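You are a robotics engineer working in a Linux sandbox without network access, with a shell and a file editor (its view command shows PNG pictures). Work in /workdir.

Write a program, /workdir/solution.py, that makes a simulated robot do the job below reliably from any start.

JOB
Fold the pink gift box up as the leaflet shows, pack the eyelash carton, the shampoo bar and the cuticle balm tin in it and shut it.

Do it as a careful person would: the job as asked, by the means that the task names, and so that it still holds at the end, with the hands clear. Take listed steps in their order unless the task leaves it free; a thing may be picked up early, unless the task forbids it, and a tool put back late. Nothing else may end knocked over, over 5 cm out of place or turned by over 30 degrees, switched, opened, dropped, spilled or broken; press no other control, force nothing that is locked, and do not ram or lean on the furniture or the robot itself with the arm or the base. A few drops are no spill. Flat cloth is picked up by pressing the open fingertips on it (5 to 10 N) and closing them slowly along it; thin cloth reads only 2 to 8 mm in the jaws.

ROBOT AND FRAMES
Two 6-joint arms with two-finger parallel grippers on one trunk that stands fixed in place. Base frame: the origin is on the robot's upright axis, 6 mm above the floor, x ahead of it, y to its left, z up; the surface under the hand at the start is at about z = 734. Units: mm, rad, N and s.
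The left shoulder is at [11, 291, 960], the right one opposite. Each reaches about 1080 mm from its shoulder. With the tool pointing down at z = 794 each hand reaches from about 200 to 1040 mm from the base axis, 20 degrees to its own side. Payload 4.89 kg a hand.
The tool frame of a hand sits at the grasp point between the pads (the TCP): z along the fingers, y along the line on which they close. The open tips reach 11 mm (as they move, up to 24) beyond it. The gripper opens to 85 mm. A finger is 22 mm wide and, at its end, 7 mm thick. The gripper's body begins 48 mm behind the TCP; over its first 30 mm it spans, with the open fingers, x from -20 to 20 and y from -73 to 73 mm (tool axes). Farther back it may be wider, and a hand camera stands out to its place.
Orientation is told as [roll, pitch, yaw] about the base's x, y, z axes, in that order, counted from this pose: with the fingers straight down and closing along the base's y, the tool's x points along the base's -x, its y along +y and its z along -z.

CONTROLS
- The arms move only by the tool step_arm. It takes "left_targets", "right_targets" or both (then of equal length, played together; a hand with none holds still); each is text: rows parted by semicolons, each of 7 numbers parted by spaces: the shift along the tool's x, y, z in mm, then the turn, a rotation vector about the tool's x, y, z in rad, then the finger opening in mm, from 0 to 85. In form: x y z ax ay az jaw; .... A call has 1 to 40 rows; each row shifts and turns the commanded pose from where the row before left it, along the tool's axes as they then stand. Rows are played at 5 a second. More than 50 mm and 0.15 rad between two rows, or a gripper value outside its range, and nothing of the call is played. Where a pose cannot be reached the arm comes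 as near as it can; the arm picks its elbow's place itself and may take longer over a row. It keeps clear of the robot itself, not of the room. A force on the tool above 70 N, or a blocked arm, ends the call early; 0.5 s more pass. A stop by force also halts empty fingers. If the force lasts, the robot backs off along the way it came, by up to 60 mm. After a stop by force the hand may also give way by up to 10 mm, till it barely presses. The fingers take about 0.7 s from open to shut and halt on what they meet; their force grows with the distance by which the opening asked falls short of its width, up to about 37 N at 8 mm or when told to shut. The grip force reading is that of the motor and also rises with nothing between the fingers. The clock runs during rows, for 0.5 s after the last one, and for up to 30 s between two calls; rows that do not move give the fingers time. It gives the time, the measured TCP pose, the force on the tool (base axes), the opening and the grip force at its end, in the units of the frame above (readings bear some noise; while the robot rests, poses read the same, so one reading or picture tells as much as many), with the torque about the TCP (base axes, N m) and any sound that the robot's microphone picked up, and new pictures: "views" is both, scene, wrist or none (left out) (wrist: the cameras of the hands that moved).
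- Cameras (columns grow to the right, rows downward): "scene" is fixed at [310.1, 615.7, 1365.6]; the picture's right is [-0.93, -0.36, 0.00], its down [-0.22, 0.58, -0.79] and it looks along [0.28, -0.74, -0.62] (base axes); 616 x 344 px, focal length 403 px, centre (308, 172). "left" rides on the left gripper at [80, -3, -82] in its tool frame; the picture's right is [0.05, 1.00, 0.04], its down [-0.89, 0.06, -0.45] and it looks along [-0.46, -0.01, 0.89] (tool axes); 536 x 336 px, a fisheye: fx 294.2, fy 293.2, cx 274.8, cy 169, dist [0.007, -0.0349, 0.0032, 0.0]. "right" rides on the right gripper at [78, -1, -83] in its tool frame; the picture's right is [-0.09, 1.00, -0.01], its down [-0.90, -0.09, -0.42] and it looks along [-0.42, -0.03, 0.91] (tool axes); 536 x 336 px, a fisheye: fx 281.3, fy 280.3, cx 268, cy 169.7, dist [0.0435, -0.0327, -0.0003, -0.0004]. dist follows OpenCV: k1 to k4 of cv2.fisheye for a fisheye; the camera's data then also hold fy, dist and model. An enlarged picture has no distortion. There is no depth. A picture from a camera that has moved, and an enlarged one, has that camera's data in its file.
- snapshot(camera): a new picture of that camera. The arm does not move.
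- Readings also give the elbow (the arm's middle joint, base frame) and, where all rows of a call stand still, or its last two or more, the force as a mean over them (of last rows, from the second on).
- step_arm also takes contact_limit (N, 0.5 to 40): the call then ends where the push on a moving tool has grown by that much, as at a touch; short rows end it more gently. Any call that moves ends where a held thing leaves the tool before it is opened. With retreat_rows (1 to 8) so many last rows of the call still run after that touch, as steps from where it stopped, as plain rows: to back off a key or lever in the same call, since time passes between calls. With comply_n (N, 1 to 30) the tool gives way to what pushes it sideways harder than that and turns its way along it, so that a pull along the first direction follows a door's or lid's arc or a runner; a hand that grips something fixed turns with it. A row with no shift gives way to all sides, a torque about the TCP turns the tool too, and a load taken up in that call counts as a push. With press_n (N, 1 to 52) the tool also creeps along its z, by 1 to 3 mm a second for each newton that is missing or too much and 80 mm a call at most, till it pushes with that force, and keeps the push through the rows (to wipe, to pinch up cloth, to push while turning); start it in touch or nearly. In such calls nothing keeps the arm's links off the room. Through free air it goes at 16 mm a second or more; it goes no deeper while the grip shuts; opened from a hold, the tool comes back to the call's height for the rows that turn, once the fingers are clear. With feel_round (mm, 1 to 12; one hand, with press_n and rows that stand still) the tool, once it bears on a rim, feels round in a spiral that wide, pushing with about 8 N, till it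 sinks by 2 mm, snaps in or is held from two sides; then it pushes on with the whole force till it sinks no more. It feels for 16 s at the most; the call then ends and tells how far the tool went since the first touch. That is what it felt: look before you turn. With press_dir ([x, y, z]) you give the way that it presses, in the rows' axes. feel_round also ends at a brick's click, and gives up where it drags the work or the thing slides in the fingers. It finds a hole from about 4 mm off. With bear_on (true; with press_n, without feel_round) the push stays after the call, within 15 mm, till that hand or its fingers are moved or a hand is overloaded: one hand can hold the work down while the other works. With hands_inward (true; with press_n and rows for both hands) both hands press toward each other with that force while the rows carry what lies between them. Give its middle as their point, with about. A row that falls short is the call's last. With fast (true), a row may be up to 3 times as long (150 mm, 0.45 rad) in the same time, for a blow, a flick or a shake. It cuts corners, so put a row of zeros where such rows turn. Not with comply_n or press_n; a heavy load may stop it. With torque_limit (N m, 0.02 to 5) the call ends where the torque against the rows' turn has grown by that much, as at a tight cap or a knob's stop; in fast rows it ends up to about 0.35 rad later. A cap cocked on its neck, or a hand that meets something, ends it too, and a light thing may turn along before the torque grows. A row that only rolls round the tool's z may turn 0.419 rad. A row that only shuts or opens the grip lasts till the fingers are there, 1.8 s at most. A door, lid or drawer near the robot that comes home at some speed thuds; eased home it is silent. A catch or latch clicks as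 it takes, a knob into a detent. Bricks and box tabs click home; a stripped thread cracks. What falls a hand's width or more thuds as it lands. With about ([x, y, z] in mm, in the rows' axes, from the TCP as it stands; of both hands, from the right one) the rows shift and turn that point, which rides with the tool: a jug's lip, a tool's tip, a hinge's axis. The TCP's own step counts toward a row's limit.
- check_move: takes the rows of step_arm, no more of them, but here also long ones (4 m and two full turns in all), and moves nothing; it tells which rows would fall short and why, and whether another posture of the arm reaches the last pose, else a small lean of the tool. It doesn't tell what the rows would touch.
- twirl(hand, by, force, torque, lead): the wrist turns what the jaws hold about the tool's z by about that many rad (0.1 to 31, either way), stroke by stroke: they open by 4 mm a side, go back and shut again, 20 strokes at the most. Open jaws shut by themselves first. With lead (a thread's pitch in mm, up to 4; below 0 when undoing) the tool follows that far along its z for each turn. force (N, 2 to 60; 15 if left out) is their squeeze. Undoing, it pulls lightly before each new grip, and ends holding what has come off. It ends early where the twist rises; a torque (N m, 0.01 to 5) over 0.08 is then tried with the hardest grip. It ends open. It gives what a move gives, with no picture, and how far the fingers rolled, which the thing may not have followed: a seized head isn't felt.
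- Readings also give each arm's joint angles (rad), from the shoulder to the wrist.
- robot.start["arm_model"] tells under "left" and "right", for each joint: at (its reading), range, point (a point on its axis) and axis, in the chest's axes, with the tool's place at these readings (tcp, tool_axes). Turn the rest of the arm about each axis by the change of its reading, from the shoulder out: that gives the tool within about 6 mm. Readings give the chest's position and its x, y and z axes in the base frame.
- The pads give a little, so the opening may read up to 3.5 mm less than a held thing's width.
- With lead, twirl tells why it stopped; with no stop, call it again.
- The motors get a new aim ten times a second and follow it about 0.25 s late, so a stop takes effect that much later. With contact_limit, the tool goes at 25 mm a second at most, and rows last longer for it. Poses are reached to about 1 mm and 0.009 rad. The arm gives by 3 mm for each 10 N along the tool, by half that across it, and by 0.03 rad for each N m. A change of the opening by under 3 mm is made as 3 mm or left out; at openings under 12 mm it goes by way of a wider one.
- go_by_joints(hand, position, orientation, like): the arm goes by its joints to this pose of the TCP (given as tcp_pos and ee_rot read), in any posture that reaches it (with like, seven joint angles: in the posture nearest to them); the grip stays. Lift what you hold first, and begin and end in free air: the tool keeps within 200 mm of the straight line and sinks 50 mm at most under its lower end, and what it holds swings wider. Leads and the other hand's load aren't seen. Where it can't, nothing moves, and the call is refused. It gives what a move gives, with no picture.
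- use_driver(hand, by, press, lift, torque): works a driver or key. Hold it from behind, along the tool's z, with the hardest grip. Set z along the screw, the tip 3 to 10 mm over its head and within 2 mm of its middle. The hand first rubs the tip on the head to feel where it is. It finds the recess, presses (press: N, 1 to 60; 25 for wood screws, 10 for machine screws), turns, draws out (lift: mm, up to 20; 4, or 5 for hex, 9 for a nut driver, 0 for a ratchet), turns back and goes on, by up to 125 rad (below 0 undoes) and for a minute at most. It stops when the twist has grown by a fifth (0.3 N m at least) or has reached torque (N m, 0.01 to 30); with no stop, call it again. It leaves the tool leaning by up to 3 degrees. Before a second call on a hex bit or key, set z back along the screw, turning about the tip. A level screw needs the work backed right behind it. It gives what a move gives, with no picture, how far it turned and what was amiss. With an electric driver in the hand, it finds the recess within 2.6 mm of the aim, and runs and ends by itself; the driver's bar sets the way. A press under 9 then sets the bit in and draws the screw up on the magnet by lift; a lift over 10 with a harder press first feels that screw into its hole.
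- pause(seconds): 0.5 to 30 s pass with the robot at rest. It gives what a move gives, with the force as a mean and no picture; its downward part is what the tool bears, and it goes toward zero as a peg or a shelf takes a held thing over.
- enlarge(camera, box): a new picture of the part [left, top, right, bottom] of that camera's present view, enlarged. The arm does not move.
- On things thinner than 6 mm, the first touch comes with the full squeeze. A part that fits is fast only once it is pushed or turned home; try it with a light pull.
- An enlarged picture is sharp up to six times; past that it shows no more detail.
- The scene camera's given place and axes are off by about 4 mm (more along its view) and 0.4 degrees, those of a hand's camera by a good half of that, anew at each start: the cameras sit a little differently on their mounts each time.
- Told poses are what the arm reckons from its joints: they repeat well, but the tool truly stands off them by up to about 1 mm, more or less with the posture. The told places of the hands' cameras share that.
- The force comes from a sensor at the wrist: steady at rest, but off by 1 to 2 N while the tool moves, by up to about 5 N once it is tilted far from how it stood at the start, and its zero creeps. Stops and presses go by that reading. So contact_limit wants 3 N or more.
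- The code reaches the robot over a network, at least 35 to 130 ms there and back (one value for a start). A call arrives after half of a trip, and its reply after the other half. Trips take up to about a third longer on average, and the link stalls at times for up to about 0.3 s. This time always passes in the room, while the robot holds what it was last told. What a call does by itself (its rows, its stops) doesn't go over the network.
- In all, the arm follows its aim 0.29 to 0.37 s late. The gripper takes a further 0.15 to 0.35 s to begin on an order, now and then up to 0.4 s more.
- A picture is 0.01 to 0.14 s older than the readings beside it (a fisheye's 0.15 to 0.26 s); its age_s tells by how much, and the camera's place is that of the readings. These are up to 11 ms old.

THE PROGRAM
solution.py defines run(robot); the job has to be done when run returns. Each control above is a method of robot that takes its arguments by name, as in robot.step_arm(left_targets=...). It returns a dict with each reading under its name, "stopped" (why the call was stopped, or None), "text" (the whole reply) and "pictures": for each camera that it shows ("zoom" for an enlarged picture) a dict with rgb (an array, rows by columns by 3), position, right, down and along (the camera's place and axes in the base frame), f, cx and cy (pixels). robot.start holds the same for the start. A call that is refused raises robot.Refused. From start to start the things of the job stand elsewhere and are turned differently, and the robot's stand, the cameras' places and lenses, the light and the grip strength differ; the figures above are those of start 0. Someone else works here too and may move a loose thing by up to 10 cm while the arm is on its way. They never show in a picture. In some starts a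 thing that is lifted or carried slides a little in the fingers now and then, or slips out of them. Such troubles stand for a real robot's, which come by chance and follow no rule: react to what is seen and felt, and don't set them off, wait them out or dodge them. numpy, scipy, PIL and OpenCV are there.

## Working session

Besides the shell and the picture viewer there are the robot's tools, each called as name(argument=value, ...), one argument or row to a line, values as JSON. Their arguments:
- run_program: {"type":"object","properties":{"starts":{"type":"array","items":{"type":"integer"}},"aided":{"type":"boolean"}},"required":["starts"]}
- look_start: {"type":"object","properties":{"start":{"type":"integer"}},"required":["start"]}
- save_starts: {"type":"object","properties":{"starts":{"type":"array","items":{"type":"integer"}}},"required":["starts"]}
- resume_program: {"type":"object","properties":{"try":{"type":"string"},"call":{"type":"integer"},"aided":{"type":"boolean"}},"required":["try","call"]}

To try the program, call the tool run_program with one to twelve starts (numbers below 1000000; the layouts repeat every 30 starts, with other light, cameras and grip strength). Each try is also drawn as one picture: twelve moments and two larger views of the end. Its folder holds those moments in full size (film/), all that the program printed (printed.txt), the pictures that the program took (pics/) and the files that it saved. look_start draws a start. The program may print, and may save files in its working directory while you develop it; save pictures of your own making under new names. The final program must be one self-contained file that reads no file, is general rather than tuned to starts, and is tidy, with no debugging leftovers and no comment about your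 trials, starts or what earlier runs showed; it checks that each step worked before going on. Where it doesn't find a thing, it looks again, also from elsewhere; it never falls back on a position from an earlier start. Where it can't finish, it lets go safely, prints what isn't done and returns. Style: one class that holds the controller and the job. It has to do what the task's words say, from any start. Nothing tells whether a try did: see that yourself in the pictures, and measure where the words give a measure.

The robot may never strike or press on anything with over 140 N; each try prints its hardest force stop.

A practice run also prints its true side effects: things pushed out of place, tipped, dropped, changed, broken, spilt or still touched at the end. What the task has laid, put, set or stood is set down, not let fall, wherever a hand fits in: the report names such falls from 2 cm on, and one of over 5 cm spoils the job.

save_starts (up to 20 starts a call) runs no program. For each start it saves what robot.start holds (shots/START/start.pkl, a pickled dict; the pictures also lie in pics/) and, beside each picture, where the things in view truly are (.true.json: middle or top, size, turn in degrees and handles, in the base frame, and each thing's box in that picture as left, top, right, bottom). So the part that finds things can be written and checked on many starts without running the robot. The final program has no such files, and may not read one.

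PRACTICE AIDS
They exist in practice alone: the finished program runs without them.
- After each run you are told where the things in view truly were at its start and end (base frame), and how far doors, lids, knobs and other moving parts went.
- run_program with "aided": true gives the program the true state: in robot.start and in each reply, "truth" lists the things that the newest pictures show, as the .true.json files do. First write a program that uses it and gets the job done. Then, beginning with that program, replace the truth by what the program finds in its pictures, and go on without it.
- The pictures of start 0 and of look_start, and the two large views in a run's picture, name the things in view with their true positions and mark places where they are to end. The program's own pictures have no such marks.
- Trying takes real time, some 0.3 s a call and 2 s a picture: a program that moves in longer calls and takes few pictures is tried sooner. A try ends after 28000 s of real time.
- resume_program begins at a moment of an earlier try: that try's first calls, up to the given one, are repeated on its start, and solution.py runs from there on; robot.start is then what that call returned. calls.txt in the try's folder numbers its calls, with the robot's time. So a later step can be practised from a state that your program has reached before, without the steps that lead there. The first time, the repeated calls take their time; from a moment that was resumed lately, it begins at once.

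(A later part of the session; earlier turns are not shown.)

```bash
cd /workdir && cat src/a_base.py
```

```text
"""Folds the pink gift box, packs the three goods in it and shuts it.

The box frame has its origin on the table under the middle of the box floor, X toward
the lid, Y to the left and Z up. A hand, or a side of the box, is +1 (left) or -1 (right);
an end of the box is +1 (back) or -1 (front). Lengths are in mm and angles in degrees.
"""
import re

import cv2
import numpy as np
from scipy.optimize import least_squares
from scipy.spatial.transform import Rotation

HAND = {1: 'left', -1: 'right'}
DOWN = np.diag([-1.0, 1.0, -1.0])
MOUNTS = [('mount', s, k) for s in HAND for k in range(6)]
BACK, FRONT = ('wall', 1), ('wall', -1)
TABLE_HEIGHT = 734
CARD = 2.8
LID_CREASE = np.array([55, 0, 60.4])


def sin(angle):
    return np.sin(np.radians(angle))


def cos(angle):
    return np.cos(np.radians(angle))


def bearing(x, y):
    return np.degrees(np.arctan2(y, x))


def wrapped(angle, period=360):
    return (angle + period / 2) % period - period / 2


def unit(vector):
    return vector / np.linalg.norm(vector, axis=-1, keepdims=True)


def turn(axis, angle):
    return Rotation.from_euler(axis, angle, degrees=True).as_matrix()


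def tip_length(jaw):
    """How far the fingertips reach beyond the TCP at this opening."""
    return 24 + 57.15 * (np.sqrt(1 - (sin(-5.9) + jaw / 114.3) ** 2) - cos(5.9))


def blank_panels():
    """The flat blank: {panel: (parent, a point of its crease, the crease's axis, convex outline)}."""
    def whole(half):
        return half + [(x, -y) for x, y in half[::-1]]

    panels = {'floor': (None, (0, 0), (0, 0), whole([(-54, 93.2), (54, 93.2)]))}
    for end in (1, -1):
        panels['wall', end] = ('floor', (54 * end, 0), (0, -end), whole([(54 * end, 90), (112.7 * end, 90)]))
    panels['lid'] = (('wall', 1), (113, 0), (0, -1), whole([(113, 82), (217.6, 82)]))
    panels['tuck'] = ('lid', (217.6, 0), (0, -1), whole([(217.6, 77), (252, 77), (264.5, 71.5), (270.7, 58)]))
    for s in HAND:
        def flap(parent, y, outline, end=1):
            return parent, (0, s * y), (s, 0), np.array(outline) * [end, s]

        for end in (1, -1):
            panels['ear', s, end] = flap(('wall', end), 90,
                                         [(57, 90), (57, 136), (61, 139.5), (95, 139.5), (109, 115), (110, 90)], end)
        panels['outer', s] = flap('floor', 93.2, [(-55.5, 93.2), (55.5, 93.2), (55.5, 152.3), (-55.5, 152.3)])
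        panels['top', s] = flap(('outer', s), 152.3, [(-51.5, 152.3), (51.5, 152.3), (51.5, 159.2), (-51.5, 159.2)])
        panels['inner', s] = flap(('top', s), 159.2, [(-51.5, 159.2), (51.5, 159.2), (48.5, 217), (-48.5, 217)])
        for end in (1, -1):
            panels['tab', s, end] = flap(('inner', s), 217, [(19, 217), (38, 217), (37, 220), (20, 220)], end)
        panels['wing', s] = flap('lid', 82, [(116, 82), (119, 93), (125, 104), (135, 114), (147, 123), (161, 132),
                                             (194, 132), (211.5, 82)])
    return panels


PANELS = blank_panels()


def panel_edges():
    """The panels' sides as half planes, and points along them: (panel, x, y, outward x, outward y, is a cut edge)."""
    sides, points = np.zeros((len(PANELS), 8, 3)), []
    for index, (panel, (_, _, _, outline)) in enumerate(PANELS.items()):
        corners = np.array(outline, float)
        creases = [(np.array(point), np.abs(axis[::-1])) for key, (parent, point, axis, _) in PANELS.items()
                   if parent and panel in (key, parent) and key[0] != 'tab']
        for side, (a, b) in enumerate(zip(corners, np.roll(corners, -1, axis=0))):
            outward = unit((b - a)[::-1] * [1, -1])
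            outward *= np.sign(outward @ (a - corners.mean(axis=0)))
            sides[index, side] = [*outward, -outward @ a]
            cut = all(abs((a - point) @ across) + abs((b - point) @ across) > 1 for point, across in creases)
            count, bulge = round(np.linalg.norm(b - a) / 7), outward * (0.6 if cut else 1.9)
            points += [(index, *a + (b - a) * (k + 0.5) / count + bulge, *outward, cut) for k in range(count)]
    return sides, np.array(points)


SIDES, EDGES = panel_edges()


def panel_frames(state):
    """For each panel, the turn and the shift that take it from the flat blank into the base frame."""
    folds = Rotation.from_rotvec([np.radians(state[panel]) * np.array([*axis, 0])
                                  for panel, (_, _, axis, _) in PANELS.items()]).as_matrix()
    frames = {None: (turn('z', state['yaw']), place_of(state) + [0, 0, CARD / 2])}
    for fold, (panel, (parent, point, _, _)) in zip(folds, PANELS.items()):
        rot, shift = frames[parent]
        frames[panel] = rot @ fold, shift + (rot - rot @ fold)[:, :2] @ point
    return [np.array([frames[panel][part] for panel in PANELS]) for part in (0, 1)]


def box_outline(state, eye, in_sight=False):
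    """Points round the card's faces that are turned to the eye; with `in_sight`, also the
    directions along and out of the outline there, and which of the points show as an edge."""
    rots, shifts = panel_frames(state)
    owner = EDGES[:, 0].astype(int)
    eyes = np.einsum('pji,pj->pi', rots, eye - shifts)
    flat = np.c_[EDGES[:, 1:3], np.sign(eyes[owner, 2]) * CARD / 2]
    points = np.einsum('nij,nj->ni', rots[owner], flat) + shifts[owner]
    if not in_sight:
        return points

    def card_met(ends):
        rays = (ends - eye) @ rots
        share = -eyes[:, 2:] / (rays[..., 2] + 1e-9)
        met = eyes[:, None] + rays * share[..., None] + [0, 0, 1]
        return np.where((SIDES @ met.transpose(0, 2, 1)).max(axis=1) < 1, share, np.inf).min(axis=0)

    outward = np.einsum('nij,nj->ni', rots[owner, :, :2], EDGES[:, 3:5])
    along, sight = np.cross(rots[owner, :, 2], outward), unit(points - eye)
    aside = unit(np.cross(along, sight))
    aside *= np.sign(np.sum(aside * outward, axis=1, keepdims=True))
    shows_its_cut = EDGES[:, 5] * np.sum(outward * sight, axis=1) < -0.4
    return points, along, aside, (card_met(points) > 1) & (shows_its_cut | np.isinf(card_met(points + 2.5 * aside)))


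def place_of(state):
    return np.array([state['x'], state['y'], state['z']])


def camera(state, picture):
    """The place and the axes of a picture's camera, put right by what is known of its mount."""
    axes = np.array([picture['right'], picture['down'], picture['along']], float).T
    mount = np.array([state.get(('mount', picture.get('hand'), k), 0.0) for k in range(6)])
    return picture['position'] + axes @ mount[:3], axes @ cv2.Rodrigues(mount[3:] / 500)[0]


def project(state, picture, points):
    eye, axes = camera(state, picture)
    seen = (points - eye) @ axes
    flat = seen[..., :2] / np.maximum(seen[..., 2:], 1)
    if 'dist' in picture:
        radius = np.linalg.norm(flat, axis=-1, keepdims=True) + 1e-9
        angle = np.arctan(radius)
        flat = flat * angle * np.polyval([*picture['dist'][::-1], 1], angle ** 2) / radius
    return flat * [picture['f'], picture.get('fy', picture['f'])] + [picture['cx'], picture['cy']]


def sample(image, pixels, outside=0.0):
    return cv2.remap(image, np.clip(pixels, -9, 9999).astype(np.float32), None, cv2.INTER_LINEAR,
                     borderValue=(outside,) * 3)


def pinkness(rgb):
    return rgb @ np.float32([0.35, -1, 0.65]) / (rgb.mean(axis=-1) + 25)


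def pink_edges(_, rgb):
    """How steeply the pink ends, along strips of colours (strip, side by side, outward, rgb)."""
    return -np.gradient(pinkness(rgb.mean(axis=1)), axis=1) / 0.012


def find_edges(state, picture, reach):
    """Looks for an outline within `reach` pixels: gives the points' numbers, their normals, how far
    out along these the edges lie, and how many points should have shown."""
    points, along, aside, shown = state['outline'](state, camera(state, picture)[0], True)
    pixels = project(state, picture, points)
    shown &= np.all((pixels > 4) & (pixels < np.array(picture['rgb'].shape[1::-1]) - 5), axis=1)
    numbers = np.flatnonzero(shown)
    if not len(numbers):
        return numbers, np.zeros((0, 2)), np.zeros(0), 0
    crowded = np.linalg.norm(pixels[numbers, None] - pixels[numbers], axis=2) < 4
    numbers = numbers[~np.tril(crowded, -2).any(axis=1)]
    pixels = pixels[numbers]
    tangent = unit(project(state, picture, (points + along)[numbers]) - pixels)
    normal = tangent[:, ::-1] * [1, -1]
    normal *= np.sign(np.sum(normal * (project(state, picture, (points + aside)[numbers]) - pixels), axis=1))[:, None]
    steps = np.arange(-reach - 2, reach + 3)
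    strips = (pixels[:, None, None] + tangent[:, None, None] * np.array([-2, 0, 2])[:, None, None]
              + normal[:, None, None] * steps[:, None])
    colours = sample(picture['smooth'], strips.reshape(len(numbers), -1, 2))
    profile = state['contrast'](state, colours.reshape(len(numbers), 3, -1, 3))
    before, here, after = profile[:, 1:-3], profile[:, 2:-2], profile[:, 3:-1]
    peaks = np.where((here > 1) & (here >= before) & (here > after), here / (1 + (steps[2:-2] / reach) ** 2), 0)
    found = np.flatnonzero(peaks.max(axis=1) > 0)
    best = found, peaks[found].argmax(axis=1)
    offset = best[1] - reach + (after - before)[best] / (2 * (2 * here - before - after)[best])
    return numbers[found], normal[found], np.sum(pixels * normal, axis=1)[found] + offset, len(numbers)


def agreement(state, pictures):
    """How many points of an outline lie on an edge in the pictures, and how many should."""
    edges = [find_edges(state, picture, 2) for picture in pictures]
    return np.array([(len(numbers), due) for numbers, _, _, due in edges]).sum(axis=0)


def is_seen(state, pictures, share=0.5):
    hits, due = agreement(state, pictures)
    return hits > max(share * due, 20)


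def fit(state, pictures, spread, reaches):
    """The state whose outline lies best on the pictures' edges; `spread` tells how far each value may be off."""
    def moved(steps):
        return {**state, **{key: state[key] + step * spread[key] for key, step in zip(spread, steps)}}

    def misses(steps):
        trial, parts = moved(steps), [2 * steps]
        for picture, (numbers, normal, distance, _) in zip(pictures, edges):
            pixels = project(trial, picture, state['outline'](trial, camera(trial, picture)[0])[numbers])
            miss = np.sum(pixels * normal, axis=1) - distance
            parts.append(np.sign(miss) * reach / 4 * np.sqrt(np.log1p((4 * miss / reach) ** 2)))
        return np.concatenate(parts)

    steps = np.zeros(len(spread))
    for reach in reaches:
        edges = [find_edges(moved(steps), picture, reach) for picture in pictures]
        steps = least_squares(misses, steps, method='lm', ftol=1e-3).x
    return moved(steps)


def search(state, pictures, span, swing, step):
    """The box's likeliest place within `span` and `swing`: pink just inside its outline, none just outside."""
    line = np.arange(-span, span + 1, step)
    shifts = np.stack(np.meshgrid(line, line, 0), axis=-1).reshape(-1, 1, 3)
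    yaws = state['yaw'] + np.arange(-swing, swing + 1, step / 3)
    scores = np.zeros((len(yaws), len(shifts)))
    for picture in pictures:
        pink = cv2.GaussianBlur(pinkness(picture['smooth']), (0, 0), 1.5)
        for score, yaw in zip(scores, yaws):
            points, _, aside, shown = box_outline({**state, 'yaw': yaw}, camera(state, picture)[0], True)
            inside, outside = (sample(pink, project(state, picture, (points + way * aside)[shown][::3] + shifts), np.nan)
                               for way in (-0.7 * step, 0.7 * step))
            score += np.nansum(np.clip((inside - outside) / 0.04, -1, 1), axis=1)
    yaw, shift = np.unravel_index(scores.argmax(), scores.shape)
    return {**state, 'x': state['x'] + shifts[shift, 0, 0], 'y': state['y'] + shifts[shift, 0, 1], 'yaw': yaws[yaw]}


def teal(rgb):
    return (rgb[..., 1] - rgb[..., 0] - np.abs(rgb[..., 2] - rgb[..., 1]) / 2) / (rgb.mean(axis=-1) + 25) / 0.35


def dark(rgb):
    return -np.log(rgb.mean(axis=-1) + 25)


BAR = dict(name='shampoo bar', round=False, length=70, width=48, height=19, bevel=0.7,
           colour=teal, likeness=0.75, room=7, squeeze=8)
TIN = dict(name='cuticle balm tin', round=True, length=49, width=49, height=17, bevel=2.2,
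           colour=None, likeness=0.4, room=20, squeeze=8)
CARTON = dict(name='eyelash carton', round=False, length=96, width=46, height=16, bevel=0.6,
              colour=dark, likeness=0.75, room=14, squeeze=3.3)
ITEM_SPREAD = {'x': 5, 'y': 5, 'z': 3, 'heading': 8, 'length': 5, 'width': 3, 'height': 1.5}


def item_edges(item, rgb):
    """As pink_edges, for one of the goods."""
    slope = -np.gradient((item['colour'] or dark)(rgb.mean(axis=1)), axis=1)
    return slope / 0.04 if item['colour'] else np.abs(slope) / 0.015


def item_outline(item, eye, in_sight=False):
    """As box_outline, for a block or a round tin that lies flat."""
    if item['round']:
        outward = np.c_[cos(np.arange(40) * 9), sin(np.arange(40) * 9), np.zeros(40)]
        points = outward * item['width'] / 2
    else:
        outward = np.repeat([[1, 0, 0], [0, 1, 0], [-1, 0, 0], [0, -1, 0]], 10, axis=0)
        points = outward + outward[:, [1, 0, 2]] * np.tile(np.linspace(-0.8, 0.8, 10), 4)[:, None]
        points = points * [item['length'] / 2, item['width'] / 2, 0]
    rot = turn('z', item['heading'])
    points, outward = (points - item['bevel'] * outward) @ rot.T + place_of(item), outward @ rot.T
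    points[np.sum(outward * (points - eye), axis=1) > 0, 2] += item['height']
    return (points, np.cross([0, 0, 1], outward), outward, np.ones(40, bool)) if in_sight else points


def edge_directions(image, faint):
    """The direction of the edges in an image, whatever their sign and strength, as two channels."""
    down, right = np.gradient(image)
    return np.dstack([right ** 2 - down ** 2, 2 * right * down]) / (right ** 2 + down ** 2 + faint ** 2)[..., None]


def spot(item, pictures, span):
    """Where within `span` the pictures, laid on the plane of an item's top, are most like it; and how much."""
    line = np.arange(-span - 76, span + 77, 2.0)
    plane = np.dstack(np.meshgrid(line, line, item['height'])) + place_of(item)
    evidence = 0
    for picture in pictures:
        top = sample(picture['smooth'], project(item, picture, plane), np.nan)
        colour = np.gradient(item['colour'](top) if item['colour'] else np.zeros(top.shape[:2]))
        steps = np.dstack(colour) / (np.hypot(*colour)[..., None] + 0.15)
        evidence = evidence + np.nan_to_num(np.dstack([edge_directions(dark(top), 0.02), steps])) / len(pictures)
    best, found = -np.inf, item
    grid = np.dstack(np.meshgrid(line[:77] + span, line[:77] + span))
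    for heading in [0] if item['round'] else range(0, 180, 9):
        if item['round']:
            beyond = np.linalg.norm(grid, axis=2) - item['width'] / 2 + 2
        else:
            beyond = (np.abs(grid @ turn('z', heading)[:2, :2]) - [item['length'] / 2, item['width'] / 2]).max(axis=2)
        band = np.exp(-(beyond / 4) ** 2)[..., None]
        model = np.dstack([edge_directions(beyond, 0.1), *np.gradient(-beyond)])
        _, score, _, (x, y) = cv2.minMaxLoc(cv2.matchTemplate(np.float32(evidence), np.float32(model * band / band.sum()),
                                                              cv2.TM_CCORR))
        if score > best:
            best, found = score, {**item, 'x': item['x'] + 2 * x - span, 'y': item['y'] + 2 * y - span, 'heading': heading}
    return found, best


class GiftBoxJob:
    def __init__(self, robot):
        self.robot = robot
        self.reading = dict(robot.start)
        self.aim = {s: self.pose(s) for s in HAND}
        self.jaw = {s: float(np.clip(self.width(s), 0, 85)) for s in HAND}
        self.zero = {s: np.zeros(3) for s in HAND}
        self.pinned = {}
        self.way_out = {}
        self.known = dict.fromkeys([*PANELS, *MOUNTS, 'x', 'y', 'z', 'yaw'], 0.0)
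        self.known.update(outline=box_outline, contrast=pink_edges)
        self.overview = []
        self.hints = []

    @property
    def origin(self):
        return place_of(self.known)

    @property
    def axes(self):
        return turn('z', self.known['yaw'])

    # ---- readings and poses ----

    def note(self, reply):
        self.reading.update(reply)
        return reply

    def pose(self, s):
        rot = Rotation.from_euler('xyz', self.reading[HAND[s] + '_ee_rot']).as_matrix()
        return np.array(self.reading[HAND[s] + '_tcp_pos'], float), rot @ DOWN

    def width(self, s):
        return self.reading[HAND[s] + '_gripper_width']

    def force(self, s):
        """The force on a hand, in box axes."""
        return self.axes.T @ np.array(self.reading[HAND[s] + '_contact_force'], float)

    def to_base(self, s, point):
        """A point of the box frame, its Y counted toward side s, in the base frame."""
        return self.origin + self.axes @ (np.array(point, float) * [1, s, 1])

    def to_box(self, s, point):
        return self.axes.T @ (point - self.origin) * [1, s, 1]

    def tip(self, s, pad=0):
        """Where the fingertips are in the box frame, Y counted toward the hand's side."""
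        place, rot = self.pose(s)
        return self.to_box(s, place + rot @ [0, s * pad * self.jaw[s] / 2, tip_length(self.jaw[s])])

    @staticmethod
    def shoulder(s):
        return np.array([60.0, 420.0 * s, 960.0])

    def posture(self, s, place, rot):
        """For a pose: how much farther the arm could stretch, and how far its last joint is rolled."""
        wrist = place - 242 * rot[:, 2] - self.shoulder(s)
        swing = bearing(*wrist[:2]) + s * np.degrees(np.arcsin(min(1, 133 / np.hypot(*wrist[:2]))))
        across = np.array([-sin(swing), cos(swing), 0])
        link = unit(np.cross(rot[:, 2], across))
        spare = 817 - np.linalg.norm(wrist - 100 * link + 133 * s * across)
        return spare, bearing(link @ -rot[:, 0], link @ rot[:, 1])

    def reachable(self, s, point, rot, jaw=0, pad=0):
        """The pose with the fingertips at a point, leaned and rolled no more than the arm needs."""
        offset = np.array([0, s * pad * jaw / 2, tip_length(jaw)])
        for _ in range(70):
            spare, roll = self.posture(s, point - rot @ offset, rot)
            if spare < 8:
                axis = unit(np.cross((self.shoulder(s) - point + 266 * rot[:, 2]) * [1, 1, 0], rot[:, 2]))
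                rot = Rotation.from_rotvec(axis * np.radians(0.5)).as_matrix() @ rot
            elif abs(roll) > 171:
                rot = rot @ turn('z', -np.sign(roll))
            else:
                break
        return point - rot @ offset, rot, jaw

    def at(self, s, point, out=0, back=0, spin=0, jaw=0, pad=0):
        """The pose of hand s with its fingertips at a point of the box frame.

        Y and the angles are mirrored for the right hand. The wrist leans `out` to the hand's own
        side and `back` to the front of the box. At `spin` 0 the hand's camera is at the front, at
        -90 on the outside. `pad` (+1, -1) puts the edge of one pad at the point.
        """
        rot = self.axes @ turn('x', -s * out) @ turn('y', -back) @ turn('z', s * spin) @ DOWN
        return self.reachable(s, self.to_base(s, point), rot, jaw, pad)

    def shifted(self, s, shift, jaw=None):
        """The aim of a hand, shifted in the box frame (Y toward the hand's side)."""
        place, rot = self.aim[s]
        jaw = self.jaw[s] if jaw is None else jaw
        return self.reachable(s, place + rot[:, 2] * tip_length(jaw) + self.to_base(s, shift) - self.origin, rot, jaw)

    # ---- motion ----

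    def wait(self, seconds):
        self.note(self.robot.pause(seconds=seconds))

    def go(self, s, *poses, step=35, tries=4, **options):
        """Moves a hand through (place, rot, jaw) poses; tells whether it got to the last one.

        A call that ends because card slid off the fingers, or a row fell short, is taken up again.
        """
        self.pinned.pop(s, None)
        rows, (was, was_rot) = [], self.aim[s]
        for place, rot, jaw in poses:
            twist = Rotation.from_matrix(was_rot.T @ rot).as_rotvec()
            count = int(np.ceil(max(1, np.linalg.norm(place - was) / step, np.linalg.norm(twist) / 0.14) - 1e-6))
            for share in np.arange(1, count + 1) / count:
                rows.append((was + (place - was) * share, was_rot @ Rotation.from_rotvec(twist * share).as_matrix(), jaw))
            was, was_rot = place, rot
        for first in range(0, len(rows), 40):
            reply = self.play(s, rows[first:first + 40], **options)
            if reply['stopped'] and -s in self.pinned:
                self.play(-s, [self.pinned[-s]])
            if reply['stopped'] and 'left the tool' not in reply['stopped']:
                return False
            if reply['stopped'] or 'short by' in reply['text']:
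                row = re.search(r'row (\d+)', reply['stopped'] or reply['text'])
                rest = rows[min(first + (int(row.group(1)) if row else 40), len(rows) - 1):]
                return tries > 1 and self.go(s, *rest, step=step, tries=tries - 1, **options)
        return True

    def play(self, s, rows, **options):
        """One call of step_arm through poses that lie a row apart."""
        lines = []
        for place, rot, jaw in rows:
            was, was_rot = self.aim[s]
            numbers = [*was_rot.T @ (place - was), *Rotation.from_matrix(was_rot.T @ rot).as_rotvec(), jaw]
            lines.append(' '.join('%.5f' % number for number in numbers))
            self.aim[s], self.jaw[s] = (place, rot), jaw
        reply = self.note(self.robot.step_arm(**{HAND[s] + '_targets': ';'.join(lines)}, **options))
        if reply['stopped']:
            self.stopped_at = self.pose(s)[0]
            self.aim = {hand: self.pose(hand) for hand in HAND}
        elif 'short by' in reply['text']:
            self.aim[s] = self.pose(s)
        return reply

    def stand_aside(self, s):
        """Lets go of the box and waits on the hand's own side of it."""
        self.go(s, *self.way_out.pop(s, []), self.at(s, (-40, 200, 130), 25, 10, -45))

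    def press(self, s, way, push):
        """Comes down along a way that ends 10 mm over the card, and keeps bearing on it."""
        self.go(s, *way)
        self.way_out[s] = way[::-1]
        free = self.force(s)[2]
        self.go(s, self.shifted(s, (0, 0, -18)), step=5)
        for _ in range(3):
            missing = push - (self.force(s)[2] - free)
            if missing < 3:
                break
            self.go(s, self.shifted(s, (0, 0, -min(missing / 2.6, 7))), step=5)
        self.pinned[s] = (*self.aim[s], self.jaw[s])

    def hold_floor(self, s, x=3, y=25, out=28, back=7, spin=-90, push=30):
        """Pins the box floor to the table with the shut fingers."""
        def pose(x, y, z):
            return self.at(s, (x, y, z), out, back, spin)

        touch = CARD + np.abs(pose(x, y, 0)[1][2, :2]) @ [11, 4.7]
        self.go(s, *self.way_out.pop(s, [])[:2])
        self.press(s, [pose(min(x, -15), y + 35, 110), pose(x, y, 30), pose(x, y, touch + 10)], push)

    def hold_rim(self, s):
        """Holds the box down by the top of the side wall on the hand's own side."""
        def pose(y, z):
            return self.at(s, (-15, y, z), 20, 12, -90)

        self.press(s, [pose(125, 110), pose(99, 85), pose(99, 70)], 24)

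    def slide_clear(self):
        """Slides a box that lies close under a shoulder back to where its lid lay, to leave both arms room."""
        s = self.nearer_hand(0, 0)
        way = min(470 - np.linalg.norm((self.origin - self.shoulder(s))[:2]), 110)
        if way > 20:
            self.pinned.clear()
            self.swap(s, self.hold_floor)
            self.go(s, self.shifted(s, (way, 0, 0)), step=4)
            self.known['x'], self.known['y'], _ = self.to_base(s, (way - 6, 0, 0))
            self.way_out[s] = [self.shifted(s, (-6, 0, 25)), self.shifted(s, (-25, 35, 120))]
```

```bash
cd /workdir && cat src/b_see.py src/c_fold.py
```

```text
    # ---- seeing ----

    @staticmethod
    def smoothed(picture, s=None):
        return {**picture, 'hand': s, 'smooth': cv2.GaussianBlur(np.float32(picture['rgb']), (0, 0), 1)}

    def picture(self, s):
        """A picture without distortion from a hand's camera, once the hand has come to rest."""
        self.wait(0.5)
        return self.smoothed(self.note(self.robot.enlarge(camera=HAND[s], box=[100, 0, 436, 336]))['pictures']['zoom'], s)

    def look_at(self, s, target, heading, slant, distance):
        """A picture of a point (base frame), looking along a heading and by `slant` off the vertical."""
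        easiest = bearing(*(target - self.shoulder(s))[:2])
        heading = easiest - s * np.clip(s * wrapped(easiest - heading), s * (easiest - bearing(*target[:2])), 140)
        for _ in range(60):
            rot = turn('z', heading) @ turn('y', 17 - slant) @ DOWN
            eye = target - distance * (turn('z', heading) @ [sin(slant), 0, -cos(slant)])
            place = eye - rot @ [79, 0, -82]
            if self.posture(s, place, rot)[0] > 25:
                break
            heading += np.clip(easiest - heading, -3, 3)
            slant += 0.3
        self.go(s, (place, rot, 85))
        return self.picture(s)

    def look_at_box(self, s, azimuths=(0, 50)):
        """Pictures of the box, from as near its front as the other arm allows round to the hand's side."""
        first = max(25, s * wrapped(self.known['yaw'] - bearing(*self.origin[:2])) + 8)
        return [self.look_at(s, self.to_base(s, (10, 20, 65)), self.known['yaw'] - s * (first + azimuth), 45, 370)
                for azimuth in azimuths]

    def find_blank(self):
        """Finds the flat blank, and by its outline how the hands' cameras sit on their mounts."""
        spread = {'x': 20, 'y': 20, 'z': 15, 'yaw': 5}
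        pictures = [self.smoothed(picture) for picture in self.robot.start['pictures'].values()]
        for ahead in (None, 500, 700):
            if ahead:
                pictures = [self.look_at(s, np.array([ahead, 240 * s, TABLE_HEIGHT]), 0, 30, 550) for s in HAND]
                pictures.append(self.smoothed(self.robot.snapshot(camera='scene')['pictures']['scene']))
            state = search({**self.known, 'x': 600, 'y': 0, 'z': TABLE_HEIGHT}, pictures, 575, 180, 25)
            state = fit(search(state, pictures, 30, 12, 10), pictures, spread, (10, 6))
            if not is_seen(state, pictures, 0.3):
                continue
            self.known, close = state, []
            for s in HAND:
                target = self.to_base(s, (50, 0, 0))
                heading = bearing(*(target - self.shoulder(s))[:2])
                close += [self.look_at(s, target, heading - s * azimuth, slant, 400)
                          for azimuth, slant in ((-30, 40), (30, 20), (90, 40))]
                self.stand_aside(s)
            state = fit(fit(state, close, spread, (14, 7)), close, {**spread, **dict.fromkeys(MOUNTS, 2.5)}, (7, 4, 3))
            if all(is_seen(state, [picture], 0.4) for picture in close):
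                self.known, self.overview = state, pictures + close
                return
        raise RuntimeError('the flat box was not found')

    def inspect(self, s, *steps):
        """Sees where the box is and how far some steps, each {panel: the angle it should bring}, have come."""
        def merit(trial):
            hits, due = agreement(trial, pictures)
            return hits - 0.6 * due

        for azimuths, span in (((0, 50), 0), ((70, 20), 120), ((0, 40, 80), 200)):
            pictures = self.look_at_box(s, azimuths)
            state = {**self.known, **{panel: angle for step in steps for panel, angle in step.items()}}
            if span:
                state = search(state, pictures, span, 45, 10)
            for step in steps or [{}]:
                spread = {'x': 6, 'y': 6, 'yaw': 3, BACK: 3, FRONT: 3, 'lid': 6, **dict.fromkeys(step, 15)}
                trials = [fit({**state, **{panel: angle + short * (self.known[panel] - angle)
                                           for panel, angle in step.items()}}, pictures, spread, (14, 8, 4))
                          for short in np.linspace(0, 1, 5 if step else 1)]
                state = max(trials, key=lambda trial: merit(trial) + 5 * (trial is trials[0]))
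            if is_seen(state, pictures):
                self.known = state
                return
        raise RuntimeError('the box was lost from sight')

    def item_at(self, kind, place):
        """One of the goods at its usual size, standing on a place."""
        return {**{key: self.known[key] for key in MOUNTS}, 'heading': 0, **kind, **dict(zip('xyz', place)),
                'outline': item_outline, 'contrast': item_edges}

    def grip_heading(self, s, item):
        """Of the headings along an item, the one that suits the arm best."""
        easiest = bearing(*(place_of(item) - self.shoulder(s))[:2])
        return easiest if item['round'] else easiest + wrapped(item['heading'] - easiest, 180)

    def find_item(self, s, kind):
        """Looks for one of the goods where it is likely to be, then all over the hand's side of the table."""
        glimpse = spot(self.item_at(kind, self.to_base(s, (0, 0, 6))), self.overview, 600)[0]
        all_over = [self.to_base(s, (x, y, 6)) for y in (280, 480) for x in (0, -200, 200)]
        for x, y, _ in [*self.hints[::-1][:2], place_of(glimpse), *all_over]:
            target = np.array([x, y, self.known['z'] + 6])
            heading = bearing(*(target - self.shoulder(s))[:2])
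            pictures = [self.look_at(s, target, heading + azimuth, 35, 330) for azimuth in (55, -55)]
            item, likeness = spot(self.item_at(kind, target), pictures, 220)
            if likeness < 0.75 * kind['likeness']:
                continue
            if np.linalg.norm(place_of(item) - target) > 100:
                pictures = [self.look_at(s, place_of(item), heading + azimuth, 35, 330) for azimuth in (-55, 55)]
            pictures.append(self.look_at(s, place_of(item) + [0, 0, 9], self.grip_heading(s, item), 25, 230))
            item = fit(item, pictures, ITEM_SPREAD, (10, 6, 3))
            if is_seen(item, pictures, 0.7) and spot(item, pictures, 4)[1] > kind['likeness']:
                self.hints.append(place_of(item))
                return item
        raise RuntimeError(f"the {kind['name']} was not found")

    # ---- folding ----

    def feel_table(self, s, pose_at, pad):
        """The height to aim at for the fingertip to bear lightly on the table under pose_at(z)."""
        self.go(s, pose_at(10))
        self.zero[s] = self.force(s)
        self.go(s, pose_at(-8), step=2, contact_limit=4)
        return self.tip(s, pad)[2] - 2

    def bear_on_edge(self, s, pose_at, outward, past, push):
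        """Sets a pad against a flap's edge; gives how far past it pose_at(past) has to aim."""
        self.go(s, pose_at(-4), pose_at(past), step=3)
        for _ in range(3):
            missing = push - (self.force(s) - self.zero[s]) @ outward
            if missing < 1:
                break
            past += min(missing / 1.5, 3)
            self.go(s, pose_at(past))
        return past

    def lift_back_wall(self, s):
        """Rubs the lid up off the table by a wing's edge, then pulls the back wall up by it."""
        def edge(past, z, a=0):
            radius = 93.3 - past
            return self.at(s, (113 + radius * cos(a), 97 - 0.15 * past, z + radius * sin(a)), 0, 0.8 * a - 5, -73, 50, 1)

        def fork(a, away=0):
            radius = np.interp(a, [0, 30, 60], [143, 135, 130]) + away
            return self.at(s, (54 + radius * cos(a), 100, max(6, radius * sin(a))), 8,
                           np.interp(a, [20, 60], [-8, -20]), -80, 85, 1)

        self.go(s, self.at(s, (130, 130, 130), 0, 5, -73, 50), edge(-10, 40))
        table = self.feel_table(s, lambda z: edge(-10, z), 1)
        past = self.bear_on_edge(s, lambda past: edge(past, table), [1, 0, 0], 7, 10.5)
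        self.go(s, *(edge(past, table, a) for a in [*range(1, 10), *range(10, 51, 2)]))
        self.go(s, edge(-12, table, 50), fork(20, 28), fork(0, 16), step=20)
        self.go(s, *map(fork, range(0, 126, 5)), step=12)
        self.go(s, fork(110, 5), fork(100, 45), self.at(s, (60, 200, 180), 8, -5, -80, 85, 1), step=20)

    def crease_back_wall(self, s):
        """Bends the wall far over and waits, so that it springs back to upright."""
        def push(a):
            return self.at(s, (59 + 50 * cos(a), 35, 5 + 50 * sin(a)), 30, -10, -90)

        self.go(s, self.at(s, (60, 210, 130), 10, 10, -90), self.at(s, (165, 170, 70), 10, 0, -90),
                self.at(s, (165, 35, 50), 30, -10, -90))
        self.go(s, *map(push, range(80, 141, 10)), push(152), step=12)
        self.wait(6)
        self.go(s, *map(push, range(130, 79, -10)), self.at(s, (140, 35, 60), 30, -10, -90), step=15)
        self.go(s, self.at(s, (140, 200, 110), 15, 0, -90))
        self.stand_aside(s)

    def raise_back_wall(self, s):
        if self.known[BACK] < 50:
            self.lift_back_wall(s)
        self.crease_back_wall(s)

    def lift_front_wall(self, s):
        def edge(past, z, a=0):
            return self.at(s, (-54 - 58.4 * cos(a) - 1.4 * sin(a) + past, 25, z + 58.4 * sin(a)), 0, 5, -90, 50, -1)

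        self.go(s, self.at(s, (-110, 100, 150), 0, 5, -90, 50), edge(-10, 60))
        table = self.feel_table(s, lambda z: edge(-10, z), -1)
        past = self.bear_on_edge(s, lambda past: edge(past, table), [-1, 0, 0], 10, 14)
        self.go(s, *(edge(past, table, a) for a in [*range(1, 20), *range(20, 50, 2)]))
        self.go(s, edge(-12, 45), edge(-12, 80), step=15)

    def crease_front_wall(self, s):
        def push(a):
            return self.at(s, (-65 - 48 * cos(a), 55, 2 + 48 * sin(a)), 25)

        self.go(s, self.at(s, (-135, 55, 80), 25), self.at(s, (-135, 55, 7), 25), step=20)
        self.go(s, *map(push, range(10, 141, 10)), push(154), step=10)
        self.wait(6)
        self.go(s, *map(push, range(120, 49, -10)), self.at(s, (-110, 55, 40), 25), self.at(s, (-110, 100, 110), 25))

    def fold_ear(self, s, end):
        """Folds an ear in, far enough for it to spring back to square."""
        def pose(x, y, z, out, back):
            return self.at(s, (end * x, y, z), out if end > 0 else 35, back if end > 0 else 0)

        self.go(s, pose(10, 175, 60, 35, 10), pose(88, 168, 25, 35, 10), pose(92, 125, 18, 48, 10))
        self.go(s, pose(66, 127, 18, 51, 10), pose(48, 124, 18, 51, 10), pose(33, 113, 16, 51, 10),
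                pose(25, 96, 14, 45, 10), pose(24, 58, 14, 45, 15), step=8)
        self.wait(6)
        self.go(s, pose(24, 110, 14, 45, 10), pose(10, 160, 30, 35, 10), step=15)

    def nudge_walls(self, s):
        """Pushes the back and front walls upright: only then does a side wall close over their ears."""
        for end in (1, -1):
            def pose(x, y, out=45):
                return self.at(s, (end * x, y, 35), out if end > 0 else 25)

            self.go(s, pose(10, 175, 30), pose(88, 170, 30), pose(88, 75))
            self.go(s, pose(65.5, 75), pose(80, 75), step=5)
            self.go(s, pose(88, 75), pose(88, 170, 30))

    def lift_side_edge(self, s):
        def edge(past, z, a=0):
            return self.at(s, (0, 159.2 + (57.8 - past) * cos(a), z + (57.8 - past) * sin(a)), 5, 0, 0, 50, 1)

        self.go(s, edge(-10, 50))
        table = self.feel_table(s, lambda z: edge(-10, z), 1)
        past = self.bear_on_edge(s, lambda past: edge(past, table), [0, s, 0], 7, 11)
        self.go(s, *(edge(past, table, a) for a in [*range(1, 10), *range(10, 52, 2)]))
        self.go(s, edge(-15, 55), step=15)

    def raise_side(self, s):
        def fork(a, away=0):
            radius = np.interp(a, [0, 30, 60], [118, 111, 106]) + away
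            return self.at(s, (0, 93.2 + radius * cos(a), max(4, radius * sin(a))), 20, min(0.4 * a, 18), 0, 50, 1)

        if self.known['outer', s] + self.known['inner', s] < 10:
            self.lift_side_edge(s)
        self.go(s, fork(20, 30), fork(0, 18), step=20)
        self.go(s, *map(fork, range(0, 106, 5)), step=10)
        self.go(s, *map(fork, range(100, 49, -10)), fork(50, 50), step=20)

    def crease_side(self, s):
        """Bends the inner wall over the ears; the fingertip slides away from the top, so both creases there bend."""
        def pose(y, z, out=0):
            return self.at(s, (0, y, z), out, 14)

        self.go(s, pose(205, 140, 15), pose(215, 100, 20), pose(200, 60, 28))
        self.go(s, pose(160, 62, 28), pose(130, 75, 22), pose(110, 80, 15), pose(90, 80, 10), step=8)
        self.go(s, pose(76, 77, 8), pose(66, 68, 6), pose(59, 54, 4), pose(56, 41), pose(56, 31), step=5)
        self.wait(3)
        self.go(s, pose(55, 55, 4), pose(58, 75, 8), pose(80, 120, 15), step=8)
        self.go(s, pose(170, 130, 20))

    def lock_side(self, s):
        """The outer finger sets the side wall upright, the inner one rolls it in; tells whether it closed.

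        Leaning the shut jaws out lifts the tabs over the floor; leaning them in draws the tabs into their slots.
        """
        def outer(y, z, out, jaw):
            return self.at(s, (0, y, z), out, 14, 0, jaw, 1)

        def inner(y, z, out=0):
            return self.at(s, (0, y, z), out, 14, 0, (98 - y) / cos(out), -1)

        def pinch(jaw, out=0):
            return self.at(s, (0, 95.5 - self.width(s) / 2, 20), out, 14, 0, jaw)

        self.go(s, outer(205, 120, 20, 45), outer(195, 20, 28, 45))
        self.go(s, outer(140, 22, 42, 45), outer(126, 37, 45, 45), outer(112, 46, 43, 52), outer(96, 49, 37, 60), step=6)
        self.go(s, inner(45, 72, 30), inner(43, 54, 20), inner(51, 34, 8), inner(64, 24), inner(73, 22), step=5)
        for jaw in (21, 16, 10, 0):
            self.go(s, pinch(jaw))
        for out in (8, 12, 15):
            if self.width(s) > 12:
                self.go(s, pinch(0, out / 2), pinch(0, out))
                self.go(s, pinch(0, out / 2), pinch(0))
        closed = self.width(s) < 12
        self.go(s, pinch(0, -4), pinch(0, -8))
        self.go(s, pinch(30, -8))
        self.go(s, self.at(s, (0, 90, 25), 0, 14, 0, 30), self.at(s, (0, 90, 85), 0, 14, 0, 30), step=15)
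        return closed

    def seat_side(self, s):
        """Presses a locked side wall home."""
        def pose(z):
            return self.at(s, (0, 87, z), 0, 14)

        self.go(s, pose(85))
        self.go(s, pose(70), pose(52), step=4)
        self.go(s, pose(85), self.at(s, (-30, 130, 120), 10, 14))
```

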